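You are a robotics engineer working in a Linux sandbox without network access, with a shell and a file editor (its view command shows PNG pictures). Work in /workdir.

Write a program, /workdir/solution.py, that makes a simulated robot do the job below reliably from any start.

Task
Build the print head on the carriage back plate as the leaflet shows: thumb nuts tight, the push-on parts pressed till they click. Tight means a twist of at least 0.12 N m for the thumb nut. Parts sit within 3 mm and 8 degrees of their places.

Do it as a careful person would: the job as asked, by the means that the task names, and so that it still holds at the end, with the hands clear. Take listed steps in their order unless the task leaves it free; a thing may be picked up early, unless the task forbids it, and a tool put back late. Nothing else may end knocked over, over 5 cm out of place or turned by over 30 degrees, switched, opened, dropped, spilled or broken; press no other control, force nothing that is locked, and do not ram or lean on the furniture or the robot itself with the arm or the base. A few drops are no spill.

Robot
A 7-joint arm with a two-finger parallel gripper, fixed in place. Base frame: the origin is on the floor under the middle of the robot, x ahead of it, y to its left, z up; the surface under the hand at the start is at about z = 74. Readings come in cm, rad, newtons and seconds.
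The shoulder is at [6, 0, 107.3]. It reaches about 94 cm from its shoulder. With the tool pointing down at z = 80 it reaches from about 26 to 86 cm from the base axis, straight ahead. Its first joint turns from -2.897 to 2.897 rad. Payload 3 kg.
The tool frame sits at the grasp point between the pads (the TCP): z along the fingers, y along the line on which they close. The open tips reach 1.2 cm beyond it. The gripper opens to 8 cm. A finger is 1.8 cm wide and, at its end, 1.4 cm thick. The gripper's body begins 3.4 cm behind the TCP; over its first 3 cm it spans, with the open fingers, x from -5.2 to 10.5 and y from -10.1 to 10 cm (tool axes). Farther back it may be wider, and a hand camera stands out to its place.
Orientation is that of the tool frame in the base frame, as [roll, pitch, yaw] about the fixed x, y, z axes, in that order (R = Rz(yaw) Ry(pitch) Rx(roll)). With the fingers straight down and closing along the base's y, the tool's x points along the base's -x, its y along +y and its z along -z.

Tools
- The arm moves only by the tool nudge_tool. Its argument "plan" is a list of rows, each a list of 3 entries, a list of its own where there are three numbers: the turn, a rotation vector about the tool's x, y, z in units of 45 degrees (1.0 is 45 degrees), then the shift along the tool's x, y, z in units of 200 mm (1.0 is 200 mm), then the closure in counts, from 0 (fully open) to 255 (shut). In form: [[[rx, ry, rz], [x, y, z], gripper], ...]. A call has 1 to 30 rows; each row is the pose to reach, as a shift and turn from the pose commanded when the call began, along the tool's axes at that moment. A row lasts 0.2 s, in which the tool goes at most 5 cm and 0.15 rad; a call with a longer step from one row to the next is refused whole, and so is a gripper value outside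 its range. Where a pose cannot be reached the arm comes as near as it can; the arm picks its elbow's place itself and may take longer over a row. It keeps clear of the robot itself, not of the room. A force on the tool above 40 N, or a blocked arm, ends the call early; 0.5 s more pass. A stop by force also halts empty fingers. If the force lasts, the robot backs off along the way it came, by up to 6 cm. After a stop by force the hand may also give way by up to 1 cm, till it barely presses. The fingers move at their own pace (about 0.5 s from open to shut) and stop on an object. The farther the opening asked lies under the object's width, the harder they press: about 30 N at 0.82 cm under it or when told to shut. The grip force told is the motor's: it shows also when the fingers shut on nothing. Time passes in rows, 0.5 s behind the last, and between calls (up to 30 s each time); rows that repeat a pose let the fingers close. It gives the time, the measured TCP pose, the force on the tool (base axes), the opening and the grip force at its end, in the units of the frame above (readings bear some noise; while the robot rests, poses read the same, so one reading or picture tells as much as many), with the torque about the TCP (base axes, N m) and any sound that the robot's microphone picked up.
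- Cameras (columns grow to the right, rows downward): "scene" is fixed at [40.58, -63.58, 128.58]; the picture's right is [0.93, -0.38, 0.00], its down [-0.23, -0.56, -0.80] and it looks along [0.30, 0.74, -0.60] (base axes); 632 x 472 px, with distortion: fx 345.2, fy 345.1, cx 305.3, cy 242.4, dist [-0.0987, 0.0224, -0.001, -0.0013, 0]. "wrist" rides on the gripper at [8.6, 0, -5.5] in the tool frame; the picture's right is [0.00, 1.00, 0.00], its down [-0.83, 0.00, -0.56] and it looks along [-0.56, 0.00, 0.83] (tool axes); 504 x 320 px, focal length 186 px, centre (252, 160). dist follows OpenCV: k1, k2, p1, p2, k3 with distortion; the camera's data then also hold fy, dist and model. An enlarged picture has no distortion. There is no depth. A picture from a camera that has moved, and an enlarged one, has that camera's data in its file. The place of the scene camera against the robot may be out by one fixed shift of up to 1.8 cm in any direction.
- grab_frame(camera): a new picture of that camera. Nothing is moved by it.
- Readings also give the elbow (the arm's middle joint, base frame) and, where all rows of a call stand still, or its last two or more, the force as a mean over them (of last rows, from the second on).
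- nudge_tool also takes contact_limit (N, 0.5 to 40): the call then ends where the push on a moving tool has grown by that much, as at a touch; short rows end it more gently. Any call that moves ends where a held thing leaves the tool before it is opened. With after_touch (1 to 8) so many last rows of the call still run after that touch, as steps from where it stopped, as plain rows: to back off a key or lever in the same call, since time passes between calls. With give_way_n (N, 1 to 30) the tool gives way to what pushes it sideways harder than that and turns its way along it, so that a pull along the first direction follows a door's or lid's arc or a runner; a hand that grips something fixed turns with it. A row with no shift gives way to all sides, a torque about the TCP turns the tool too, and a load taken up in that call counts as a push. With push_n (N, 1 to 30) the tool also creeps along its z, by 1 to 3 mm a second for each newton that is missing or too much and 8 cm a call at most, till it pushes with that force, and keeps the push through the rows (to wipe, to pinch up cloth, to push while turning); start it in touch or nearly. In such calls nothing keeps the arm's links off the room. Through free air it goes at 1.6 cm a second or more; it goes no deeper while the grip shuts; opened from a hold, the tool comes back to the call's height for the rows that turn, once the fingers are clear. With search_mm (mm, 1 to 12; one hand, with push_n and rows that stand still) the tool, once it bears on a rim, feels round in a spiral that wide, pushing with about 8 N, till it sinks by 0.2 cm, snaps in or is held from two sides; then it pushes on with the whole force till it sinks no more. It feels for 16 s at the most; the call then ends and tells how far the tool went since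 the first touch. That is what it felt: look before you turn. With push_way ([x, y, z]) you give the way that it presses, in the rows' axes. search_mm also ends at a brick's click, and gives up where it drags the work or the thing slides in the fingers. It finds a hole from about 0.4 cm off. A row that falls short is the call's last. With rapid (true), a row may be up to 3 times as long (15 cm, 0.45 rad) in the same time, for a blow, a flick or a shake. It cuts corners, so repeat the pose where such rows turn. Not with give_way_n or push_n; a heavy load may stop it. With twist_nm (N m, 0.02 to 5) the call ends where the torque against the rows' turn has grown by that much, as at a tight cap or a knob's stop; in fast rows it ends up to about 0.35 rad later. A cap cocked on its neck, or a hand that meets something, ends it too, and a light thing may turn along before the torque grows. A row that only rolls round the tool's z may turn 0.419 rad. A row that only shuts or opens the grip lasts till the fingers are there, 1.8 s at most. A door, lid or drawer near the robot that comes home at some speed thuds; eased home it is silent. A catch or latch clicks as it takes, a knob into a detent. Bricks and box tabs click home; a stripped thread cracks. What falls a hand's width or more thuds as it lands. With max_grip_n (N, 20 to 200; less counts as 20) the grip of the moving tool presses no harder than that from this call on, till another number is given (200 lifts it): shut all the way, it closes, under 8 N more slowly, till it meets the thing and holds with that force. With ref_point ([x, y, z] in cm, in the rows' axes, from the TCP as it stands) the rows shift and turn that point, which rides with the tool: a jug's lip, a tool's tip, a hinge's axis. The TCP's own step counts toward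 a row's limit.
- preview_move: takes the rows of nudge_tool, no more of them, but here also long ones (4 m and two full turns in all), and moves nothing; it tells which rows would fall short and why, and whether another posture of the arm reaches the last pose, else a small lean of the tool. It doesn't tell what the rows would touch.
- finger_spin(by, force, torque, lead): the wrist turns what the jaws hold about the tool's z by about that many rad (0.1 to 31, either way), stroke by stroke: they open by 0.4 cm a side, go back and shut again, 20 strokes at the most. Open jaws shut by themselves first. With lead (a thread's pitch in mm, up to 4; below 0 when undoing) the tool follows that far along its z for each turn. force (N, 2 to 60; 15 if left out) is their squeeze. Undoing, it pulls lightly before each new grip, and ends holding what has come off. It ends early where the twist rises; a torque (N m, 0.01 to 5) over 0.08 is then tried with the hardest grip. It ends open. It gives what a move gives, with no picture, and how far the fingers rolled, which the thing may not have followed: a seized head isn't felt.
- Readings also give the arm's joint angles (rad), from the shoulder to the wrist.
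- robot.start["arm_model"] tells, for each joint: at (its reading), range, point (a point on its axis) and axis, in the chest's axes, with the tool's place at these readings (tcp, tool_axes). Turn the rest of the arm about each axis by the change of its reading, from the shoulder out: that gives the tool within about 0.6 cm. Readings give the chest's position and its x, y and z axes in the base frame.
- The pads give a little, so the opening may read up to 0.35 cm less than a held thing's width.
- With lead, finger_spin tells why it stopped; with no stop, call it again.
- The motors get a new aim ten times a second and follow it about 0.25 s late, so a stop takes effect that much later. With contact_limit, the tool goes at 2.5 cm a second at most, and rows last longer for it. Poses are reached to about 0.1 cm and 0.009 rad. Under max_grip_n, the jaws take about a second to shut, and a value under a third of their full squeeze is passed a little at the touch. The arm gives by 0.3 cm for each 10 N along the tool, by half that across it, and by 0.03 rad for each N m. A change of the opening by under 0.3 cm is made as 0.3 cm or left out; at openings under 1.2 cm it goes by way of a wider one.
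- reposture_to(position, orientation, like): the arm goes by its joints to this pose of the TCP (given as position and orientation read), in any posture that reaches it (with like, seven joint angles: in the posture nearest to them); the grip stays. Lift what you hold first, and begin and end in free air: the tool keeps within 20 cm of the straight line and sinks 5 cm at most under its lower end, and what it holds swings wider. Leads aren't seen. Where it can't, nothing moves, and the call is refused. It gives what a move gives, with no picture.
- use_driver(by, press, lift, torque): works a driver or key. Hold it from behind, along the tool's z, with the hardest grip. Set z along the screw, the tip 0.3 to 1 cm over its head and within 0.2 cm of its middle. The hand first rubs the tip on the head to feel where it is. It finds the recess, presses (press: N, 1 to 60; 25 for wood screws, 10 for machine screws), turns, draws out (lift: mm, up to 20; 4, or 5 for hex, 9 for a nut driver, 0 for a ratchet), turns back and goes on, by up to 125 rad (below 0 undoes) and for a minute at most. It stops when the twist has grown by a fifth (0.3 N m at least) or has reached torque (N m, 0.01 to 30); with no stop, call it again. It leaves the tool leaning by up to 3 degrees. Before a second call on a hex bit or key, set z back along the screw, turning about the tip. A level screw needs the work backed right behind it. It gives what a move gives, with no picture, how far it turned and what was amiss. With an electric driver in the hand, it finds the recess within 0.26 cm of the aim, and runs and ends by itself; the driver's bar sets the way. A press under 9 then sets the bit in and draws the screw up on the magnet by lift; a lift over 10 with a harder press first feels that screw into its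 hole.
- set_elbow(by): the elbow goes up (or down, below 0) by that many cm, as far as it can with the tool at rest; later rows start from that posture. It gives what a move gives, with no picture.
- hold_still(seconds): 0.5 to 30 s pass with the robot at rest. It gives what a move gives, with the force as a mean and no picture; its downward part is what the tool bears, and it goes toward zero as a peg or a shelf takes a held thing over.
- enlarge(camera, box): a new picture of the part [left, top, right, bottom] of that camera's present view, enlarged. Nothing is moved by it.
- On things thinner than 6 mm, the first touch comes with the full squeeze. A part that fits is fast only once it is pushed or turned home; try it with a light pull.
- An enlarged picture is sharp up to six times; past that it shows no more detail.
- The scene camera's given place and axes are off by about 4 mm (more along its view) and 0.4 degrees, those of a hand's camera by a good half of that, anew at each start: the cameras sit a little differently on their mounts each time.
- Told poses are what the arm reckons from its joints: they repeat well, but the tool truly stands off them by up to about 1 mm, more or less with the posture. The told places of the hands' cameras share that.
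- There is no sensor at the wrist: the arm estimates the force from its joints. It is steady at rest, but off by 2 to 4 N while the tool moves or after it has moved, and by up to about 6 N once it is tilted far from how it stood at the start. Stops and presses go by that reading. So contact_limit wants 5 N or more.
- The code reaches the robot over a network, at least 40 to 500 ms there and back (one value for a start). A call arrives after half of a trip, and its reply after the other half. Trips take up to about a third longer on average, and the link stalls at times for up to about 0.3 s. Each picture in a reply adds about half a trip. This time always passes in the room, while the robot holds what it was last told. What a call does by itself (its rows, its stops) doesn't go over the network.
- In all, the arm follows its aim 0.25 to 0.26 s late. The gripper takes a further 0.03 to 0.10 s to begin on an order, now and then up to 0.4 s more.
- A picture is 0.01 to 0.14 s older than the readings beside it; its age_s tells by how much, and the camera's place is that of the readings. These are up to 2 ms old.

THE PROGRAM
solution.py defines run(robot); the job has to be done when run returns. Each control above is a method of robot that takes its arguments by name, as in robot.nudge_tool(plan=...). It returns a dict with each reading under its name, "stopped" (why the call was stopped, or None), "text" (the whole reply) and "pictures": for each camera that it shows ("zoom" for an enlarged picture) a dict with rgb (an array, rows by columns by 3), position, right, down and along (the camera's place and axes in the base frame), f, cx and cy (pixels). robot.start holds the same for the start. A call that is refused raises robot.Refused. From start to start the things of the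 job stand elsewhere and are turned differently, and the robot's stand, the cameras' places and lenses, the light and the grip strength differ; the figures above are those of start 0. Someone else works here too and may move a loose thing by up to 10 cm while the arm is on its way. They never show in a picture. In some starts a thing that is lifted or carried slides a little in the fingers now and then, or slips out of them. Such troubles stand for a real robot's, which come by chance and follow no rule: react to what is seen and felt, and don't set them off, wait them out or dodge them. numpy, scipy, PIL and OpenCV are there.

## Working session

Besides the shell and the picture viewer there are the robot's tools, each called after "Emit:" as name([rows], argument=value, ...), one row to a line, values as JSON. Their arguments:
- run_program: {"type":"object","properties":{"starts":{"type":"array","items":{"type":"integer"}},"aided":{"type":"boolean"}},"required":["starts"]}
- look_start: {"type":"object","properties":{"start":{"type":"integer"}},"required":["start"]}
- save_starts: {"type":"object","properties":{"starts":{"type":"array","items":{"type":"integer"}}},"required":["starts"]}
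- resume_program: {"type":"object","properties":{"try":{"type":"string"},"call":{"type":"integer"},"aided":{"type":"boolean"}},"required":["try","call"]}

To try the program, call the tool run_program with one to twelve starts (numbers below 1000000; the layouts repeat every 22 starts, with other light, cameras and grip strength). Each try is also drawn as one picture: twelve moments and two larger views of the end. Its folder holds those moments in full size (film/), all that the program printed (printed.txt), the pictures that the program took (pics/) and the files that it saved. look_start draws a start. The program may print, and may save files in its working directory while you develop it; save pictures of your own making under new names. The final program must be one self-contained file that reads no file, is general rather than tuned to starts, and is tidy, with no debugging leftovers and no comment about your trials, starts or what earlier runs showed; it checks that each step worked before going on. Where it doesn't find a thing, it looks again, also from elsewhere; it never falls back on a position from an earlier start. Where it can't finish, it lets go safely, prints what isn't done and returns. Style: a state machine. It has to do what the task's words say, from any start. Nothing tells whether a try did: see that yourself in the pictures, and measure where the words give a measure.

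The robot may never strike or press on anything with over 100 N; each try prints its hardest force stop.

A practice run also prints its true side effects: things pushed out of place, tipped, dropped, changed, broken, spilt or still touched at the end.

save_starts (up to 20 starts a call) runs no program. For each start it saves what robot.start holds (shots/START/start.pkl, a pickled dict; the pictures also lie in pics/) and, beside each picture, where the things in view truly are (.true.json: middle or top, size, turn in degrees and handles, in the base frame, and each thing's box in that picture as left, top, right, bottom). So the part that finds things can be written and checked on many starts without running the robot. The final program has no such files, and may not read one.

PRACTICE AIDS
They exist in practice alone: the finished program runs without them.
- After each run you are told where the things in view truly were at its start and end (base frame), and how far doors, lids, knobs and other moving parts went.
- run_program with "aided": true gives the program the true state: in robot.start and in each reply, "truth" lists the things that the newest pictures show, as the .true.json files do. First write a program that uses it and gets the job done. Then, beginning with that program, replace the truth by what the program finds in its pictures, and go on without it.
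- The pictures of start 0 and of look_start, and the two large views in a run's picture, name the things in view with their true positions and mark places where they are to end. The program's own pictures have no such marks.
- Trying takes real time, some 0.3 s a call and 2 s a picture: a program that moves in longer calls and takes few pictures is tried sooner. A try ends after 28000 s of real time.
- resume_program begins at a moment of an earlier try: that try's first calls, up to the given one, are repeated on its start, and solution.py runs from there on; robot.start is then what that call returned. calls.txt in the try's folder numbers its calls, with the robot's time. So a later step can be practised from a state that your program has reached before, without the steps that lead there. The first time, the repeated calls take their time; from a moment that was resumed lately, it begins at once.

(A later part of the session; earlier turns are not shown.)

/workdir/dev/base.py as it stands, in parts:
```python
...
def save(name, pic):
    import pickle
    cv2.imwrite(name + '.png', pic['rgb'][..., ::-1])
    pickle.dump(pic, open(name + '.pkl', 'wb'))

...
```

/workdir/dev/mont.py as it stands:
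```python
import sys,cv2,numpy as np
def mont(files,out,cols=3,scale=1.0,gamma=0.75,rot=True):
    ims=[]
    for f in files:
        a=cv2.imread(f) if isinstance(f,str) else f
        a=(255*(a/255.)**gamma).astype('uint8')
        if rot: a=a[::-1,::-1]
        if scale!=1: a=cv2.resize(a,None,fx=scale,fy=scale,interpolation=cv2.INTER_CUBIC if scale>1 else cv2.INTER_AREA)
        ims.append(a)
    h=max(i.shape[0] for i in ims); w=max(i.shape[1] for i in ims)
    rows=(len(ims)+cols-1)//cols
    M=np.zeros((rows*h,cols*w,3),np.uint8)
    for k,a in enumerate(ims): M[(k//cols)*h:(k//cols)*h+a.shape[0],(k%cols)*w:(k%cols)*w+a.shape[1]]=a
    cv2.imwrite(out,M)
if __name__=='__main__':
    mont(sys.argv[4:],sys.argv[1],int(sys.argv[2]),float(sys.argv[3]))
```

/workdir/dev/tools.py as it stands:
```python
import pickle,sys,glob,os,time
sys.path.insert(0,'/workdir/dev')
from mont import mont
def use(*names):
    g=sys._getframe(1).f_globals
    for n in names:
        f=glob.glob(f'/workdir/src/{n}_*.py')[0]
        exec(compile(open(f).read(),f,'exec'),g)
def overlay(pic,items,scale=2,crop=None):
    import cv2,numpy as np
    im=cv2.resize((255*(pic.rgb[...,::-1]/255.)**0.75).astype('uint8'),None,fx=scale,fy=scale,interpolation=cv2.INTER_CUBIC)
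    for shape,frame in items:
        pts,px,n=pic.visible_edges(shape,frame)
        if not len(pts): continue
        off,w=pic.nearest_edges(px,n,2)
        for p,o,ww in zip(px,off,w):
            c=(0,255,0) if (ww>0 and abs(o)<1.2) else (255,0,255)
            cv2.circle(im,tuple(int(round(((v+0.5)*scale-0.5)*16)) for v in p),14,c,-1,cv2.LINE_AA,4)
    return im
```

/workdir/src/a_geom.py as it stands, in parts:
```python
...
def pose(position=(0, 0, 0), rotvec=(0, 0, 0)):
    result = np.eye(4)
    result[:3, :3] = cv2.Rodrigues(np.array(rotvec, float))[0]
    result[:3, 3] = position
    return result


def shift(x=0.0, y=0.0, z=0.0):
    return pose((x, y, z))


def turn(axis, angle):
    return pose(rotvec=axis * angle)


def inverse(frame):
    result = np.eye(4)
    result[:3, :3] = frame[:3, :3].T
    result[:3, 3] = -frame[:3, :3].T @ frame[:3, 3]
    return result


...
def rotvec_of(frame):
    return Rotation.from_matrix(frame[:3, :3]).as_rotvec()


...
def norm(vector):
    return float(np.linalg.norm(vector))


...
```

View /workdir/pics/b.png

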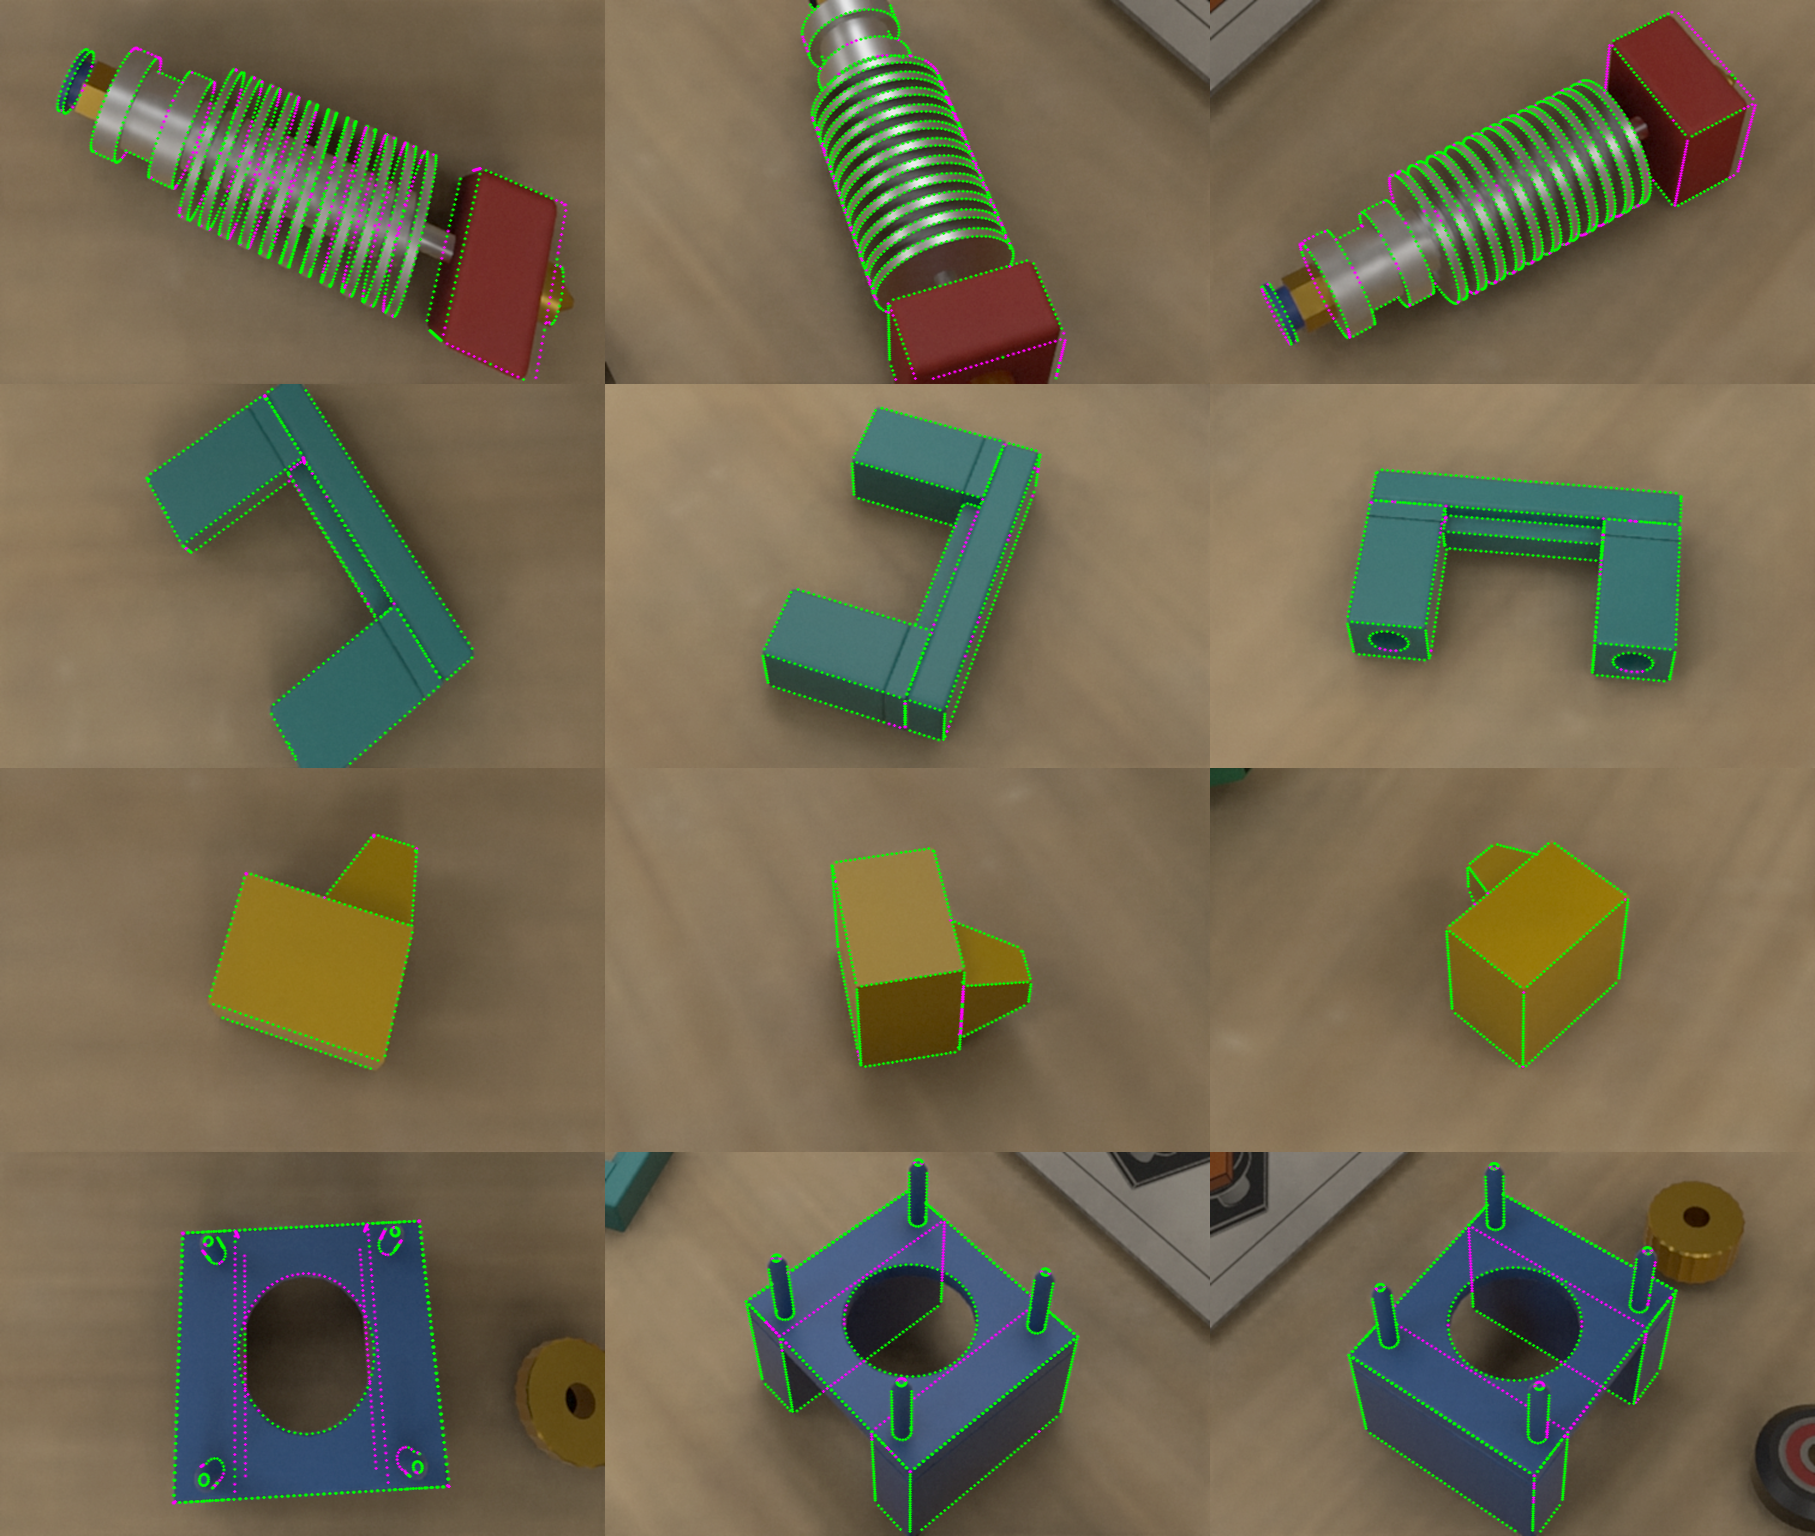

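```bash
cd /workdir
cat src/a_geom.py > solution.py; cat >> solution.py <<'E'
import pickle
def tp(r):
    T=pose(r['position']); T[:3,:3]=Rotation.from_euler('xyz',r['orientation']).as_matrix(); return T
class A:
    def __init__(s,robot): s.r=robot; s.cmd=tp(robot.start); s.g=0
    def rows(s,T,n=None,hold=0):
        d=inverse(s.cmd)@T; rv=rotvec_of(d); t=d[:3,3]
        n=n or max(1,math.ceil(norm(t)/4.5),math.ceil(norm(rv)/.14))
        return [[list(rv*min(k,n)/n/(math.pi/4)),list(t*min(k,n)/n/20),s.g] for k in range(1,n+1+hold)]
    def go(s,T,n=None,hold=0,**kw):
        s.last=s.r.nudge_tool(plan=s.rows(T,n,hold),**kw); s.T=tp(s.last); s.cmd=s.T if s.last['stopped'] else T
        return s.last
def run(robot):
    a=A(robot); D=pose(rotvec=Y*math.pi)
    def P(x,y,z,yaw,t): return shift(x,y,z)@turn(Z,yaw)@turn(Y,-math.radians(t))@D
    print({k:v for k,v in robot.preview_move(plan=a.rows(P(92,0,78,0,0),3)).items()})
    print(robot.preview_move(plan=a.rows(P(60,0,78,0,0),1))['text'])
    C=np.array([40.58,-63.58,128.58]); al=np.array([.3,.739,-.603]); q=C+al*48
    for k,yaw in enumerate([-0.385,-0.385+1.57]):
        a.go(P(q[0],q[1],q[2]-6,yaw,0))
        d=robot.enlarge(camera='scene',box=[165,90,445,300])['pictures']['zoom']; d['tool']=a.T; pickle.dump(d,open(f'hand{k}.pkl','wb')); cv2.imwrite(f'hand{k}.png',d['rgb'][...,::-1])
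    a.g=100
    first=True
    for yaw,tilts in ((0,(0,20,30,40,-40,-50,-60)),(1.57,(30,-45,-55,-65)),(-1.57,(30,-45,-55,-65)),(3.0,(30,-45,-55))):
        if yaw==3.0: a.go(P(44,-22,88,0,0)); a.go(P(44,-22,88,1.5,0))
        if yaw==-1.57: a.go(P(44,-22,88,0,0))
        for t in tilts:
            x=44 if not (yaw==0 and t>0 or yaw==3.0) else 52
            y=-22
            a.go(P(x,y,84,yaw,t)); r=a.go(P(x,y,74,yaw,t),contact_limit=7)
            if first: print(r['text']); first=False
            print(yaw,t,'z',round(a.T[2,3]-74,2),'tip model',round(1.2*math.cos(math.radians(t))+.9*abs(math.sin(math.radians(t))),2),r['wrist_torque'],str(r['stopped'])[:40],r['joint angles'])
            a.go(P(x,y,86,yaw,t))
E
```

```text
(no output)
```

Emit:
run_program(starts=[0])

```text
start 0: the program ran to its end; ended at 135 s after 63 calls; force stops 0; side effects: none; picture: runs/010_start0/film.png
truly, at the start (base frame, cm): wheel spacer middle [65.1, 37.4, 74.5], turned 125.0 degrees; carriage wheel middle [71.0, 15.3, 74.5], turned 64.0 degrees; wheel spacer middle [50.1, 25.6, 74.5], turned -38.0 degrees; carriage wheel middle [70.8, 36.2, 74.5], turned -80.0 degrees; carriage wheel middle [63.9, 29.5, 74.5], turned -84.0 degrees; wheel spacer middle [51.2, 7.8, 74.5], turned -139.0 degrees; carriage wheel middle [68.6, 19.9, 74.5], turned -171.0 degrees; carriage front plate middle [61.5, -7.8, 75.4], turned -106.0 degrees; hot end middle [76.7, 2.1, 75.1], turned -21.0 degrees; hot end fan middle [69.0, 4.1, 74.5], turned 12.0 degrees; thumb nut middle [61.0, 35.8, 74.6], turned -86.0 degrees; thumb nut middle [46.1, 27.1, 74.6], turned 101.0 degrees; thumb nut middle [75.8, 12.3, 74.6], turned -102.0 degrees; thumb nut middle [74.1, 42.4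, 74.6], turned 163.0 degrees; hot end clamp middle [75.4, 26.8, 74.5], turned 32.0 degrees; fan shroud middle [76.5, 17.4, 76.3], turned -87.0 degrees
truly, at the end (base frame, cm): wheel spacer middle [65.1, 37.4, 74.5], turned 125.0 degrees; carriage wheel middle [71.0, 15.3, 74.5], turned 64.0 degrees; wheel spacer middle [50.1, 25.6, 74.5], turned -38.0 degrees; carriage wheel middle [70.8, 36.2, 74.5], turned -80.0 degrees; carriage wheel middle [63.9, 29.5, 74.5], turned -84.0 degrees; carriage wheel middle [68.6, 19.9, 74.5], turned -171.0 degrees; carriage front plate middle [61.5, -7.8, 75.4], turned -106.0 degrees; hot end middle [76.7, 2.1, 75.1], turned -21.0 degrees; hot end fan middle [69.0, 4.1, 74.5], turned 12.0 degrees; thumb nut middle [61.0, 35.8, 74.6], turned -86.0 degrees; thumb nut middle [46.1, 27.1, 74.6], turned 101.0 degrees; thumb nut middle [75.8, 12.3, 74.6], turned -102.0 degrees; thumb nut middle [74.1, 42.4, 74.6], turned 163.0 degrees; hot end clamp middle [75.4, 26.8, 74.5], turned 32.0 degrees; fan shroud middle [76.5, 17.4, 76.3], turned -87.0 degrees; fan guard middle [40.6, 18.2, 74.4], turned -84.0 degrees
ped in row 3: the force on the tool  [-0.33, 0.442, -0.131, 2.538, 0.325, 0.176, -0.77]
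0 20 z 5.82 tip model 1.44 [-0.04, 0.09, -0.04] stopped in row 2: the force on the tool  [-0.627, 0.44, 0.297, 2.391, 1.138, 0.0, -1.515]
0 30 z 5.76 tip model 1.49 [-0.1, 0.13, 0.1] stopped in row 2: the force on the tool  [-0.658, 0.459, 0.29, 2.264, 2.039, 0.093, -2.449]
0 40 z 5.77 tip model 1.5 [-0.26, 0.06, 0.03] stopped in row 2: the force on the tool  [-0.651, 0.428, 0.208, 2.311, 2.346, 0.309, -2.784]
0 -40 z 2.36 tip model 1.5 [0.04, -0.27, 0.07] stopped in row 3: the force on the tool  [-0.131, 0.627, -0.29, 2.089, -0.106, 1.094, -0.34]
0 -50 z 4.15 tip model 1.46 [0.06, 0.01, -0.09] stopped in row 2: the force on the tool  [-0.117, 0.684, -0.288, 1.965, -0.143, 1.328, -0.33]
0 -60 z 5.69 tip model 1.38 [0.03, -0.15, 0.04] stopped in row 2: the force on the tool  [-0.106, 0.766, -0.288, 1.827, -0.169, 1.555, -0.33]
1.57 30 z 2.42 tip model 1.49 [0.0, -0.25, -0.06] stopped in row 3: the force on the tool  [-0.672, 0.478, 0.033, 2.313, 0.59, 0.777, -2.719]
1.57 -45 z 1.49 tip model 1.48 [-0.17, 0.37, -0.05] stopped in row 3: the force on the tool  [-0.059, 0.487, -0.29, 2.457, -1.658, 0.611, -0.274]
1.57 -55 z 1.68 tip model 1.43 [0.69, 0.38, 0.37] stopped in row 3: the force on the tool  [0.0, 0.525, -0.257, 2.454, -1.653, 0.808, -0.213]
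1.57 -65 z 2.83 tip model 1.32 [-0.13, 0.36, -0.29] stopped in row 3: the force on the tool  [0.061, 0.557, -0.234, 2.447, -1.62, 1.0, -0.155]
-1.57 30 z 1.8 tip model 1.49 [-0.05, 0.32, -0.05] stopped in row 3: the force on the tool  [0.538, 0.723, -0.925, 2.588, -0.66, -0.072, 2.021]
-1.57 -45 z 2.92 tip model 1.48 [0.03, -0.41, -0.16] stopped in row 3: the force on the tool  [-0.29, 0.628, -0.435, 2.143, 0.869, 1.236, 0.192]
-1.57 -55 z 2.76 tip model 1.43 [0.0, -0.5, -0.26] stopped in row 3: the force on the tool  [-0.382, 0.714, -0.4, 2.039, 0.874, 1.428, 0.176]
-1.57 -65 z 2.8 tip model 1.32 [-0.09, -0.47, -0.47] stopped in row 3: the force on the tool  [-0.468, 0.806, -0.356, 1.925, 0.866, 1.609, 0.171]
3.0 30 z 6.3 tip model 1.49 [0.02, -0.05, 0.0] stopped in row 2: the force on the tool  [-0.305, 0.59, -0.108, 1.936, -0.07, 1.129, -3.36]
3.0 -45 z 1.95 tip model 1.48 [-0.05, 0.18, 0.12] stopped in row 3: the force on the tool  [-1.969, 1.424, 1.038, 2.32, -2.639, 0.51, -2.028]
3.0 -55 z 2.68 tip model 1.43 [-0.05, 0.29, 0.05] stopped in row 3: the arm was blocked (f [-2.131, 1.669, 1.031, 2.328, -2.861, 0.494, -2.11]
```

```bash
cd /workdir; head -19 runs/010_start0/printed.txt | cut -c1-600; python3 -c "
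import sys; sys.path.insert(0,'dev')
from mont import *
mont(['runs/010_start0/hand0.png','runs/010_start0/hand1.png'],'pics/a.png',2,1.4,rot=False)"
```

```text
{'stopped': None, 'text': 'would fall short: row 3 (row 3: the arm is stretched; short by 7.0 cm and 0.0 rad; no clear posture reaches the last pose from here)', 'would fall short': 'row 3 (row 3: the arm is stretched; short by 7.0 cm and 0.0 rad; no clear posture reaches the last pose from here)', 'pictures': {}}
every row is in reach
time_s: 11.9
position: [43.94, -21.98, 75.22]
orientation: [-3.141, 0.0, -3.14]
ft_force: [0.5, -0.6, 1.4]
wrist_torque: [0.07, -0.02, 0.03]
gripper_width: 4.9
grasp_force: 0.0
joint angles: [-0.33, 0.442, -0.131, 2.538, 0.325, 0.176, -0.77]
elbow: [25.39, -7.8, 132.39]
joints allow a turn about the tool's z of: [3.491, -4.014]
chest position: [0.01, -0.02, 107.29]
chest axes: [[1.0, 0.0, 0.0], [0.0, 1.0, 0.0], [0.0, 0.0, 1.0]]
stopped in row 3: the force on the tool changed by as much as was asked; the commanded pose now lies on the row's line, as far along as the tool got
0 0 z 1.22 tip model 1.2 [0.07, -0.02, 0.03] stopped in row 3: the force on the tool  [-0.33, 0.442, -0.131, 2.538, 0.325, 0.176, -0.77]
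0 20 z 5.82 tip model 1.44 [-0.04, 0.09, -0.04] stopped in row 2: the force on the tool  [-0.627, 0.44, 0.297, 2.391, 1.138, 0.0, -1.515]
0 30 z 5.76 tip model 1.49 [-0.1, 0.13, 0.1] stopped in row 2: the force on the tool  [-0.658, 0.459, 0.29, 2.264, 2.039, 0.093, -2.449]
0 40 z 5.77 tip model 1.5 [-0.26, 0.06, 0.03] stopped in row 2: the force on the tool  [-0.651, 0.428, 0.208, 2.311, 2.346, 0.309, -2.784]
```

View /workdir/pics/a.png

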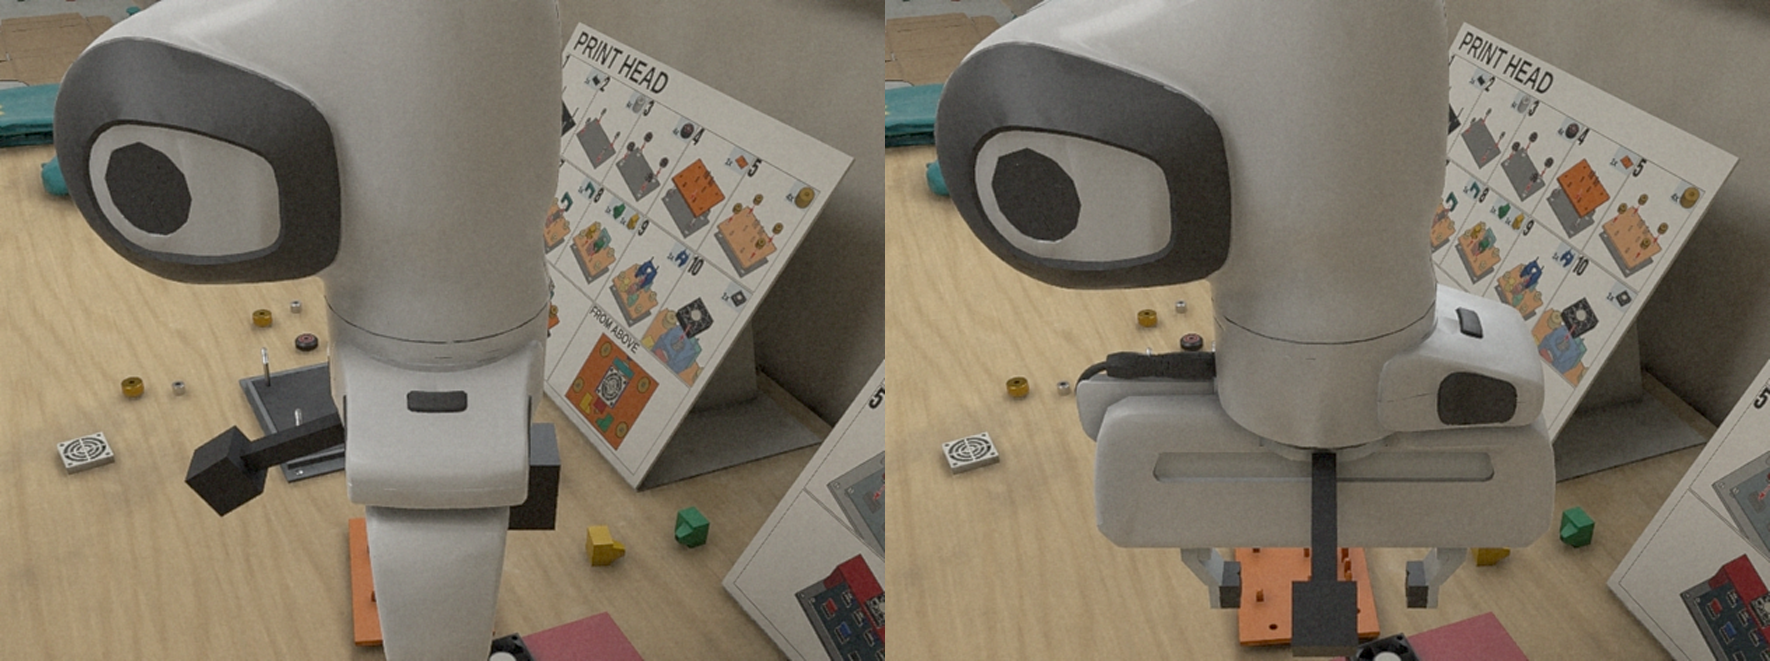

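```bash
cd /workdir
python3 - <<'E'
from PIL import Image
a=Image.open('runs/010_start0/film.png'); print(a.size); a.resize((a.size[0]*2//3,a.size[1]*2//3)).save('pics/a.png')
w,h=632,472
im=Image.new('RGB',(w*3,h*3))
for i in range(9): im.paste(Image.open(f'/workdir/shots/{i+11}/pics/000_scene.png'),((i%3)*w,(i//3)*h))
im.resize((w*2,h*2)).save('pics/b.png')
E
```

```text
(1280, 1000)
```

View /workdir/pics/a.png

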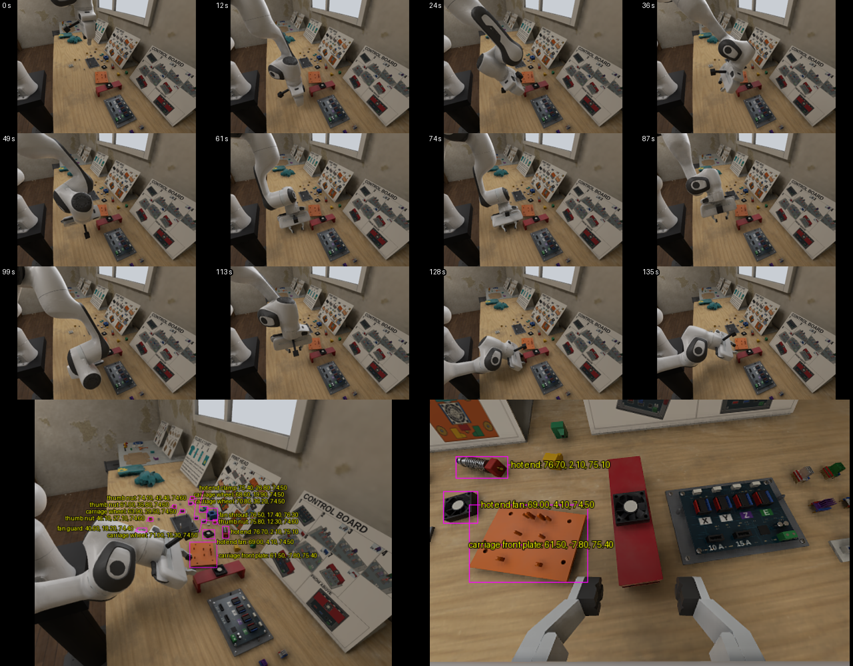

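```bash
cd /workdir; ls; ls src dev runs shots; cat src/a_geom.py src/b_shape.py
```

```text
dev
pics
runs
shots
solution.py
src
start0
dev:
base.py
mont.py
mount0.npy
t_cal.py
t_cal0.py
t_dims.py
t_ortho.py
tools.py

runs:
002_start1
003_start0
004_start0
005_start0
006_start0
007_start0
008_start0
009_start0
010_start0

shots:
0
1
10
11
12
13
14
15
16
17
18
19
2
3
4
5
6
7
8
9

src:
a_geom.py
b_shape.py
d_fit.py
import math
from dataclasses import dataclass, field
from functools import cached_property

import cv2
import numpy as np
from scipy import ndimage
from scipy.spatial import ConvexHull
from scipy.spatial.transform import Rotation

# ----------------------------------------------------------------------------------------------
# Rigid poses as 4 x 4 matrices; lengths in cm, angles in rad
# ----------------------------------------------------------------------------------------------

X, Y, Z = np.eye(3)


def pose(position=(0, 0, 0), rotvec=(0, 0, 0)):
    result = np.eye(4)
    result[:3, :3] = cv2.Rodrigues(np.array(rotvec, float))[0]
    result[:3, 3] = position
    return result


def shift(x=0.0, y=0.0, z=0.0):
    return pose((x, y, z))


def turn(axis, angle):
    return pose(rotvec=axis * angle)


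def inverse(frame):
    result = np.eye(4)
    result[:3, :3] = frame[:3, :3].T
    result[:3, 3] = -frame[:3, :3].T @ frame[:3, 3]
    return result


def apply(frame, points):
    return np.asarray(points, float) @ frame[:3, :3].T + frame[:3, 3]


def rotvec_of(frame):
    return Rotation.from_matrix(frame[:3, :3]).as_rotvec()


def yaw_of(frame):
    return math.atan2(frame[1, 0], frame[0, 0])


def wrap(angle, period=2 * math.pi):
    return (angle + period / 2) % period - period / 2


def unit(vectors):
    vectors = np.asarray(vectors, float)
    return vectors / np.maximum(np.linalg.norm(vectors, axis=-1, keepdims=True), 1e-12)


def norm(vector):
    return float(np.linalg.norm(vector))


def nudged(frame, twist):
    """The frame shifted by twist[:3] and turned about its own origin by twist[3:], both in the parent's axes."""
    result = pose(rotvec=twist[3:]) @ frame
    result[:3, 3] = frame[:3, 3] + twist[:3]
    return result


def twist_between(start, end):
    return np.concatenate([end[:3, 3] - start[:3, 3], rotvec_of(end @ inverse(start))])


# ----------------------------------------------------------------------------------------------
# Shapes: convex solids that hide things, and the edges by which a part is found in a picture
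# ----------------------------------------------------------------------------------------------


class Shape:
    def __init__(self, spacing=0.12, margin=0.03):
        self.spacing = spacing
        self.margin = margin
        self.solids = []
        self.barrels = []
        self.points = np.zeros((0, 3))
        self.tangents = np.zeros((0, 3))

    def _add_edge(self, points, tangents):
        self.points = np.vstack([self.points, points])
        self.tangents = np.vstack([self.tangents, np.broadcast_to(tangents, points.shape)])

    def _along(self, start, end):
        count = max(2, round(norm(np.subtract(end, start)) / self.spacing))
        return np.linspace(start, end, count + 2)[1:-1]

    def line(self, start, end):
        self._add_edge(self._along(start, end), unit(np.subtract(end, start)))

    def outline(self, corners):
        for start, end in zip(corners, np.roll(corners, -1, axis=0)):
            self.line(start, end)

    @staticmethod
    def _spokes(axis, count):
        first = unit(np.cross(axis, X if abs(axis[0]) < 0.9 else Y))
        angles = np.linspace(0, 2 * math.pi, count, endpoint=False)[:, None]
        return np.cos(angles) * first + np.sin(angles) * np.cross(axis, first)

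    def circle(self, centre, radius, axis=Z):
        spokes = self._spokes(axis, max(20, round(2 * math.pi * radius / self.spacing)))
        self._add_edge(centre + radius * spokes, np.cross(axis, spokes))

    def solid(self, corners, paint=None):
        corners = np.array(corners, float)
        planes = np.unique(ConvexHull(corners).equations.round(6), axis=0)
        self.solids.append((corners, planes, paint))

    def prism(self, lower, upper, paint=None, edges=True):
        self.solid(np.vstack([lower, upper]), paint)
        if edges:
            self.outline(np.array(lower, float))
            self.outline(np.array(upper, float))
            for start, end in zip(lower, upper):
                self.line(start, end)

    def box(self, xs, ys, zs, paint=None, edges=True):
        self.prism(rectangle(xs, ys, zs[0]), rectangle(xs, ys, zs[1]), paint, edges)

    def barrel(self, start, end, radius, paint=None, end_radius=None, rims=(True, True), sides=True):
        """A cylinder or a cone."""
        start, end = np.array(start, float), np.array(end, float)
        end_radius = radius if end_radius is None else end_radius
        axis = unit(end - start)
        spokes = self._spokes(axis, 16)
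        self.solid(np.vstack([start + radius * spokes, end + end_radius * spokes]), paint)
        for wanted, centre, size in zip(rims, (start, end), (radius, end_radius)):
            if wanted:
                self.circle(centre, size, axis)
        if sides:
            self.barrels.append((start, end, radius, end_radius))

    def edges_from(self, eye):
        """Points and tangents of the fixed edges and of the barrels' outlines, seen from a point."""
        points, tangents = [self.points], [self.tangents]
        for start, end, radius, end_radius in self.barrels:
            axis, length = unit(end - start), norm(end - start)
            height = (eye - start) @ axis
            outward = eye - start - height * axis
            cosine = (radius + (end_radius - radius) * height / length) / max(norm(outward), 1e-9)
            if abs(cosine) < 0.9:
                for side in (-1, 1):
                    spoke = cosine * unit(outward) + side * math.sqrt(1 - cosine**2) * np.cross(axis, unit(outward))
                    foot, head = start + radius * spoke, end + end_radius * spoke
                    points.append(self._along(foot, head))
                    tangents.append(np.broadcast_to(unit(head - foot), points[-1].shape))
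        return np.vstack(points), np.vstack(tangents)

    def hides(self, points, eye, margin=-0.015):
        """Which of the points are out of sight from the eye."""
        hidden = np.zeros(len(points), bool)
        for _, planes, _ in self.solids:
            at_point = points @ planes[:, :3].T + planes[:, 3] - margin
            rate = (planes[:, :3] @ eye + planes[:, 3] - margin) - at_point
            crossing = -at_point / np.where(np.abs(rate) < 1e-9, 1e-9, rate)
            enters = np.where(rate <= -1e-9, crossing, 0).max(axis=1).clip(min=0)
            leaves = np.where(rate > -1e-9, crossing, 1).min(axis=1).clip(max=1)
            hidden |= enters < leaves
        return hidden

    @property
    def corners(self):
        return np.vstack([corners for corners, _, _ in self.solids])


def rectangle(xs, ys, z):
    return np.array([(xs[0], ys[0], z), (xs[1], ys[0], z), (xs[1], ys[1], z), (xs[0], ys[1], z)], float)


def span(half, middle=0.0):
    return middle - half, middle + half
```

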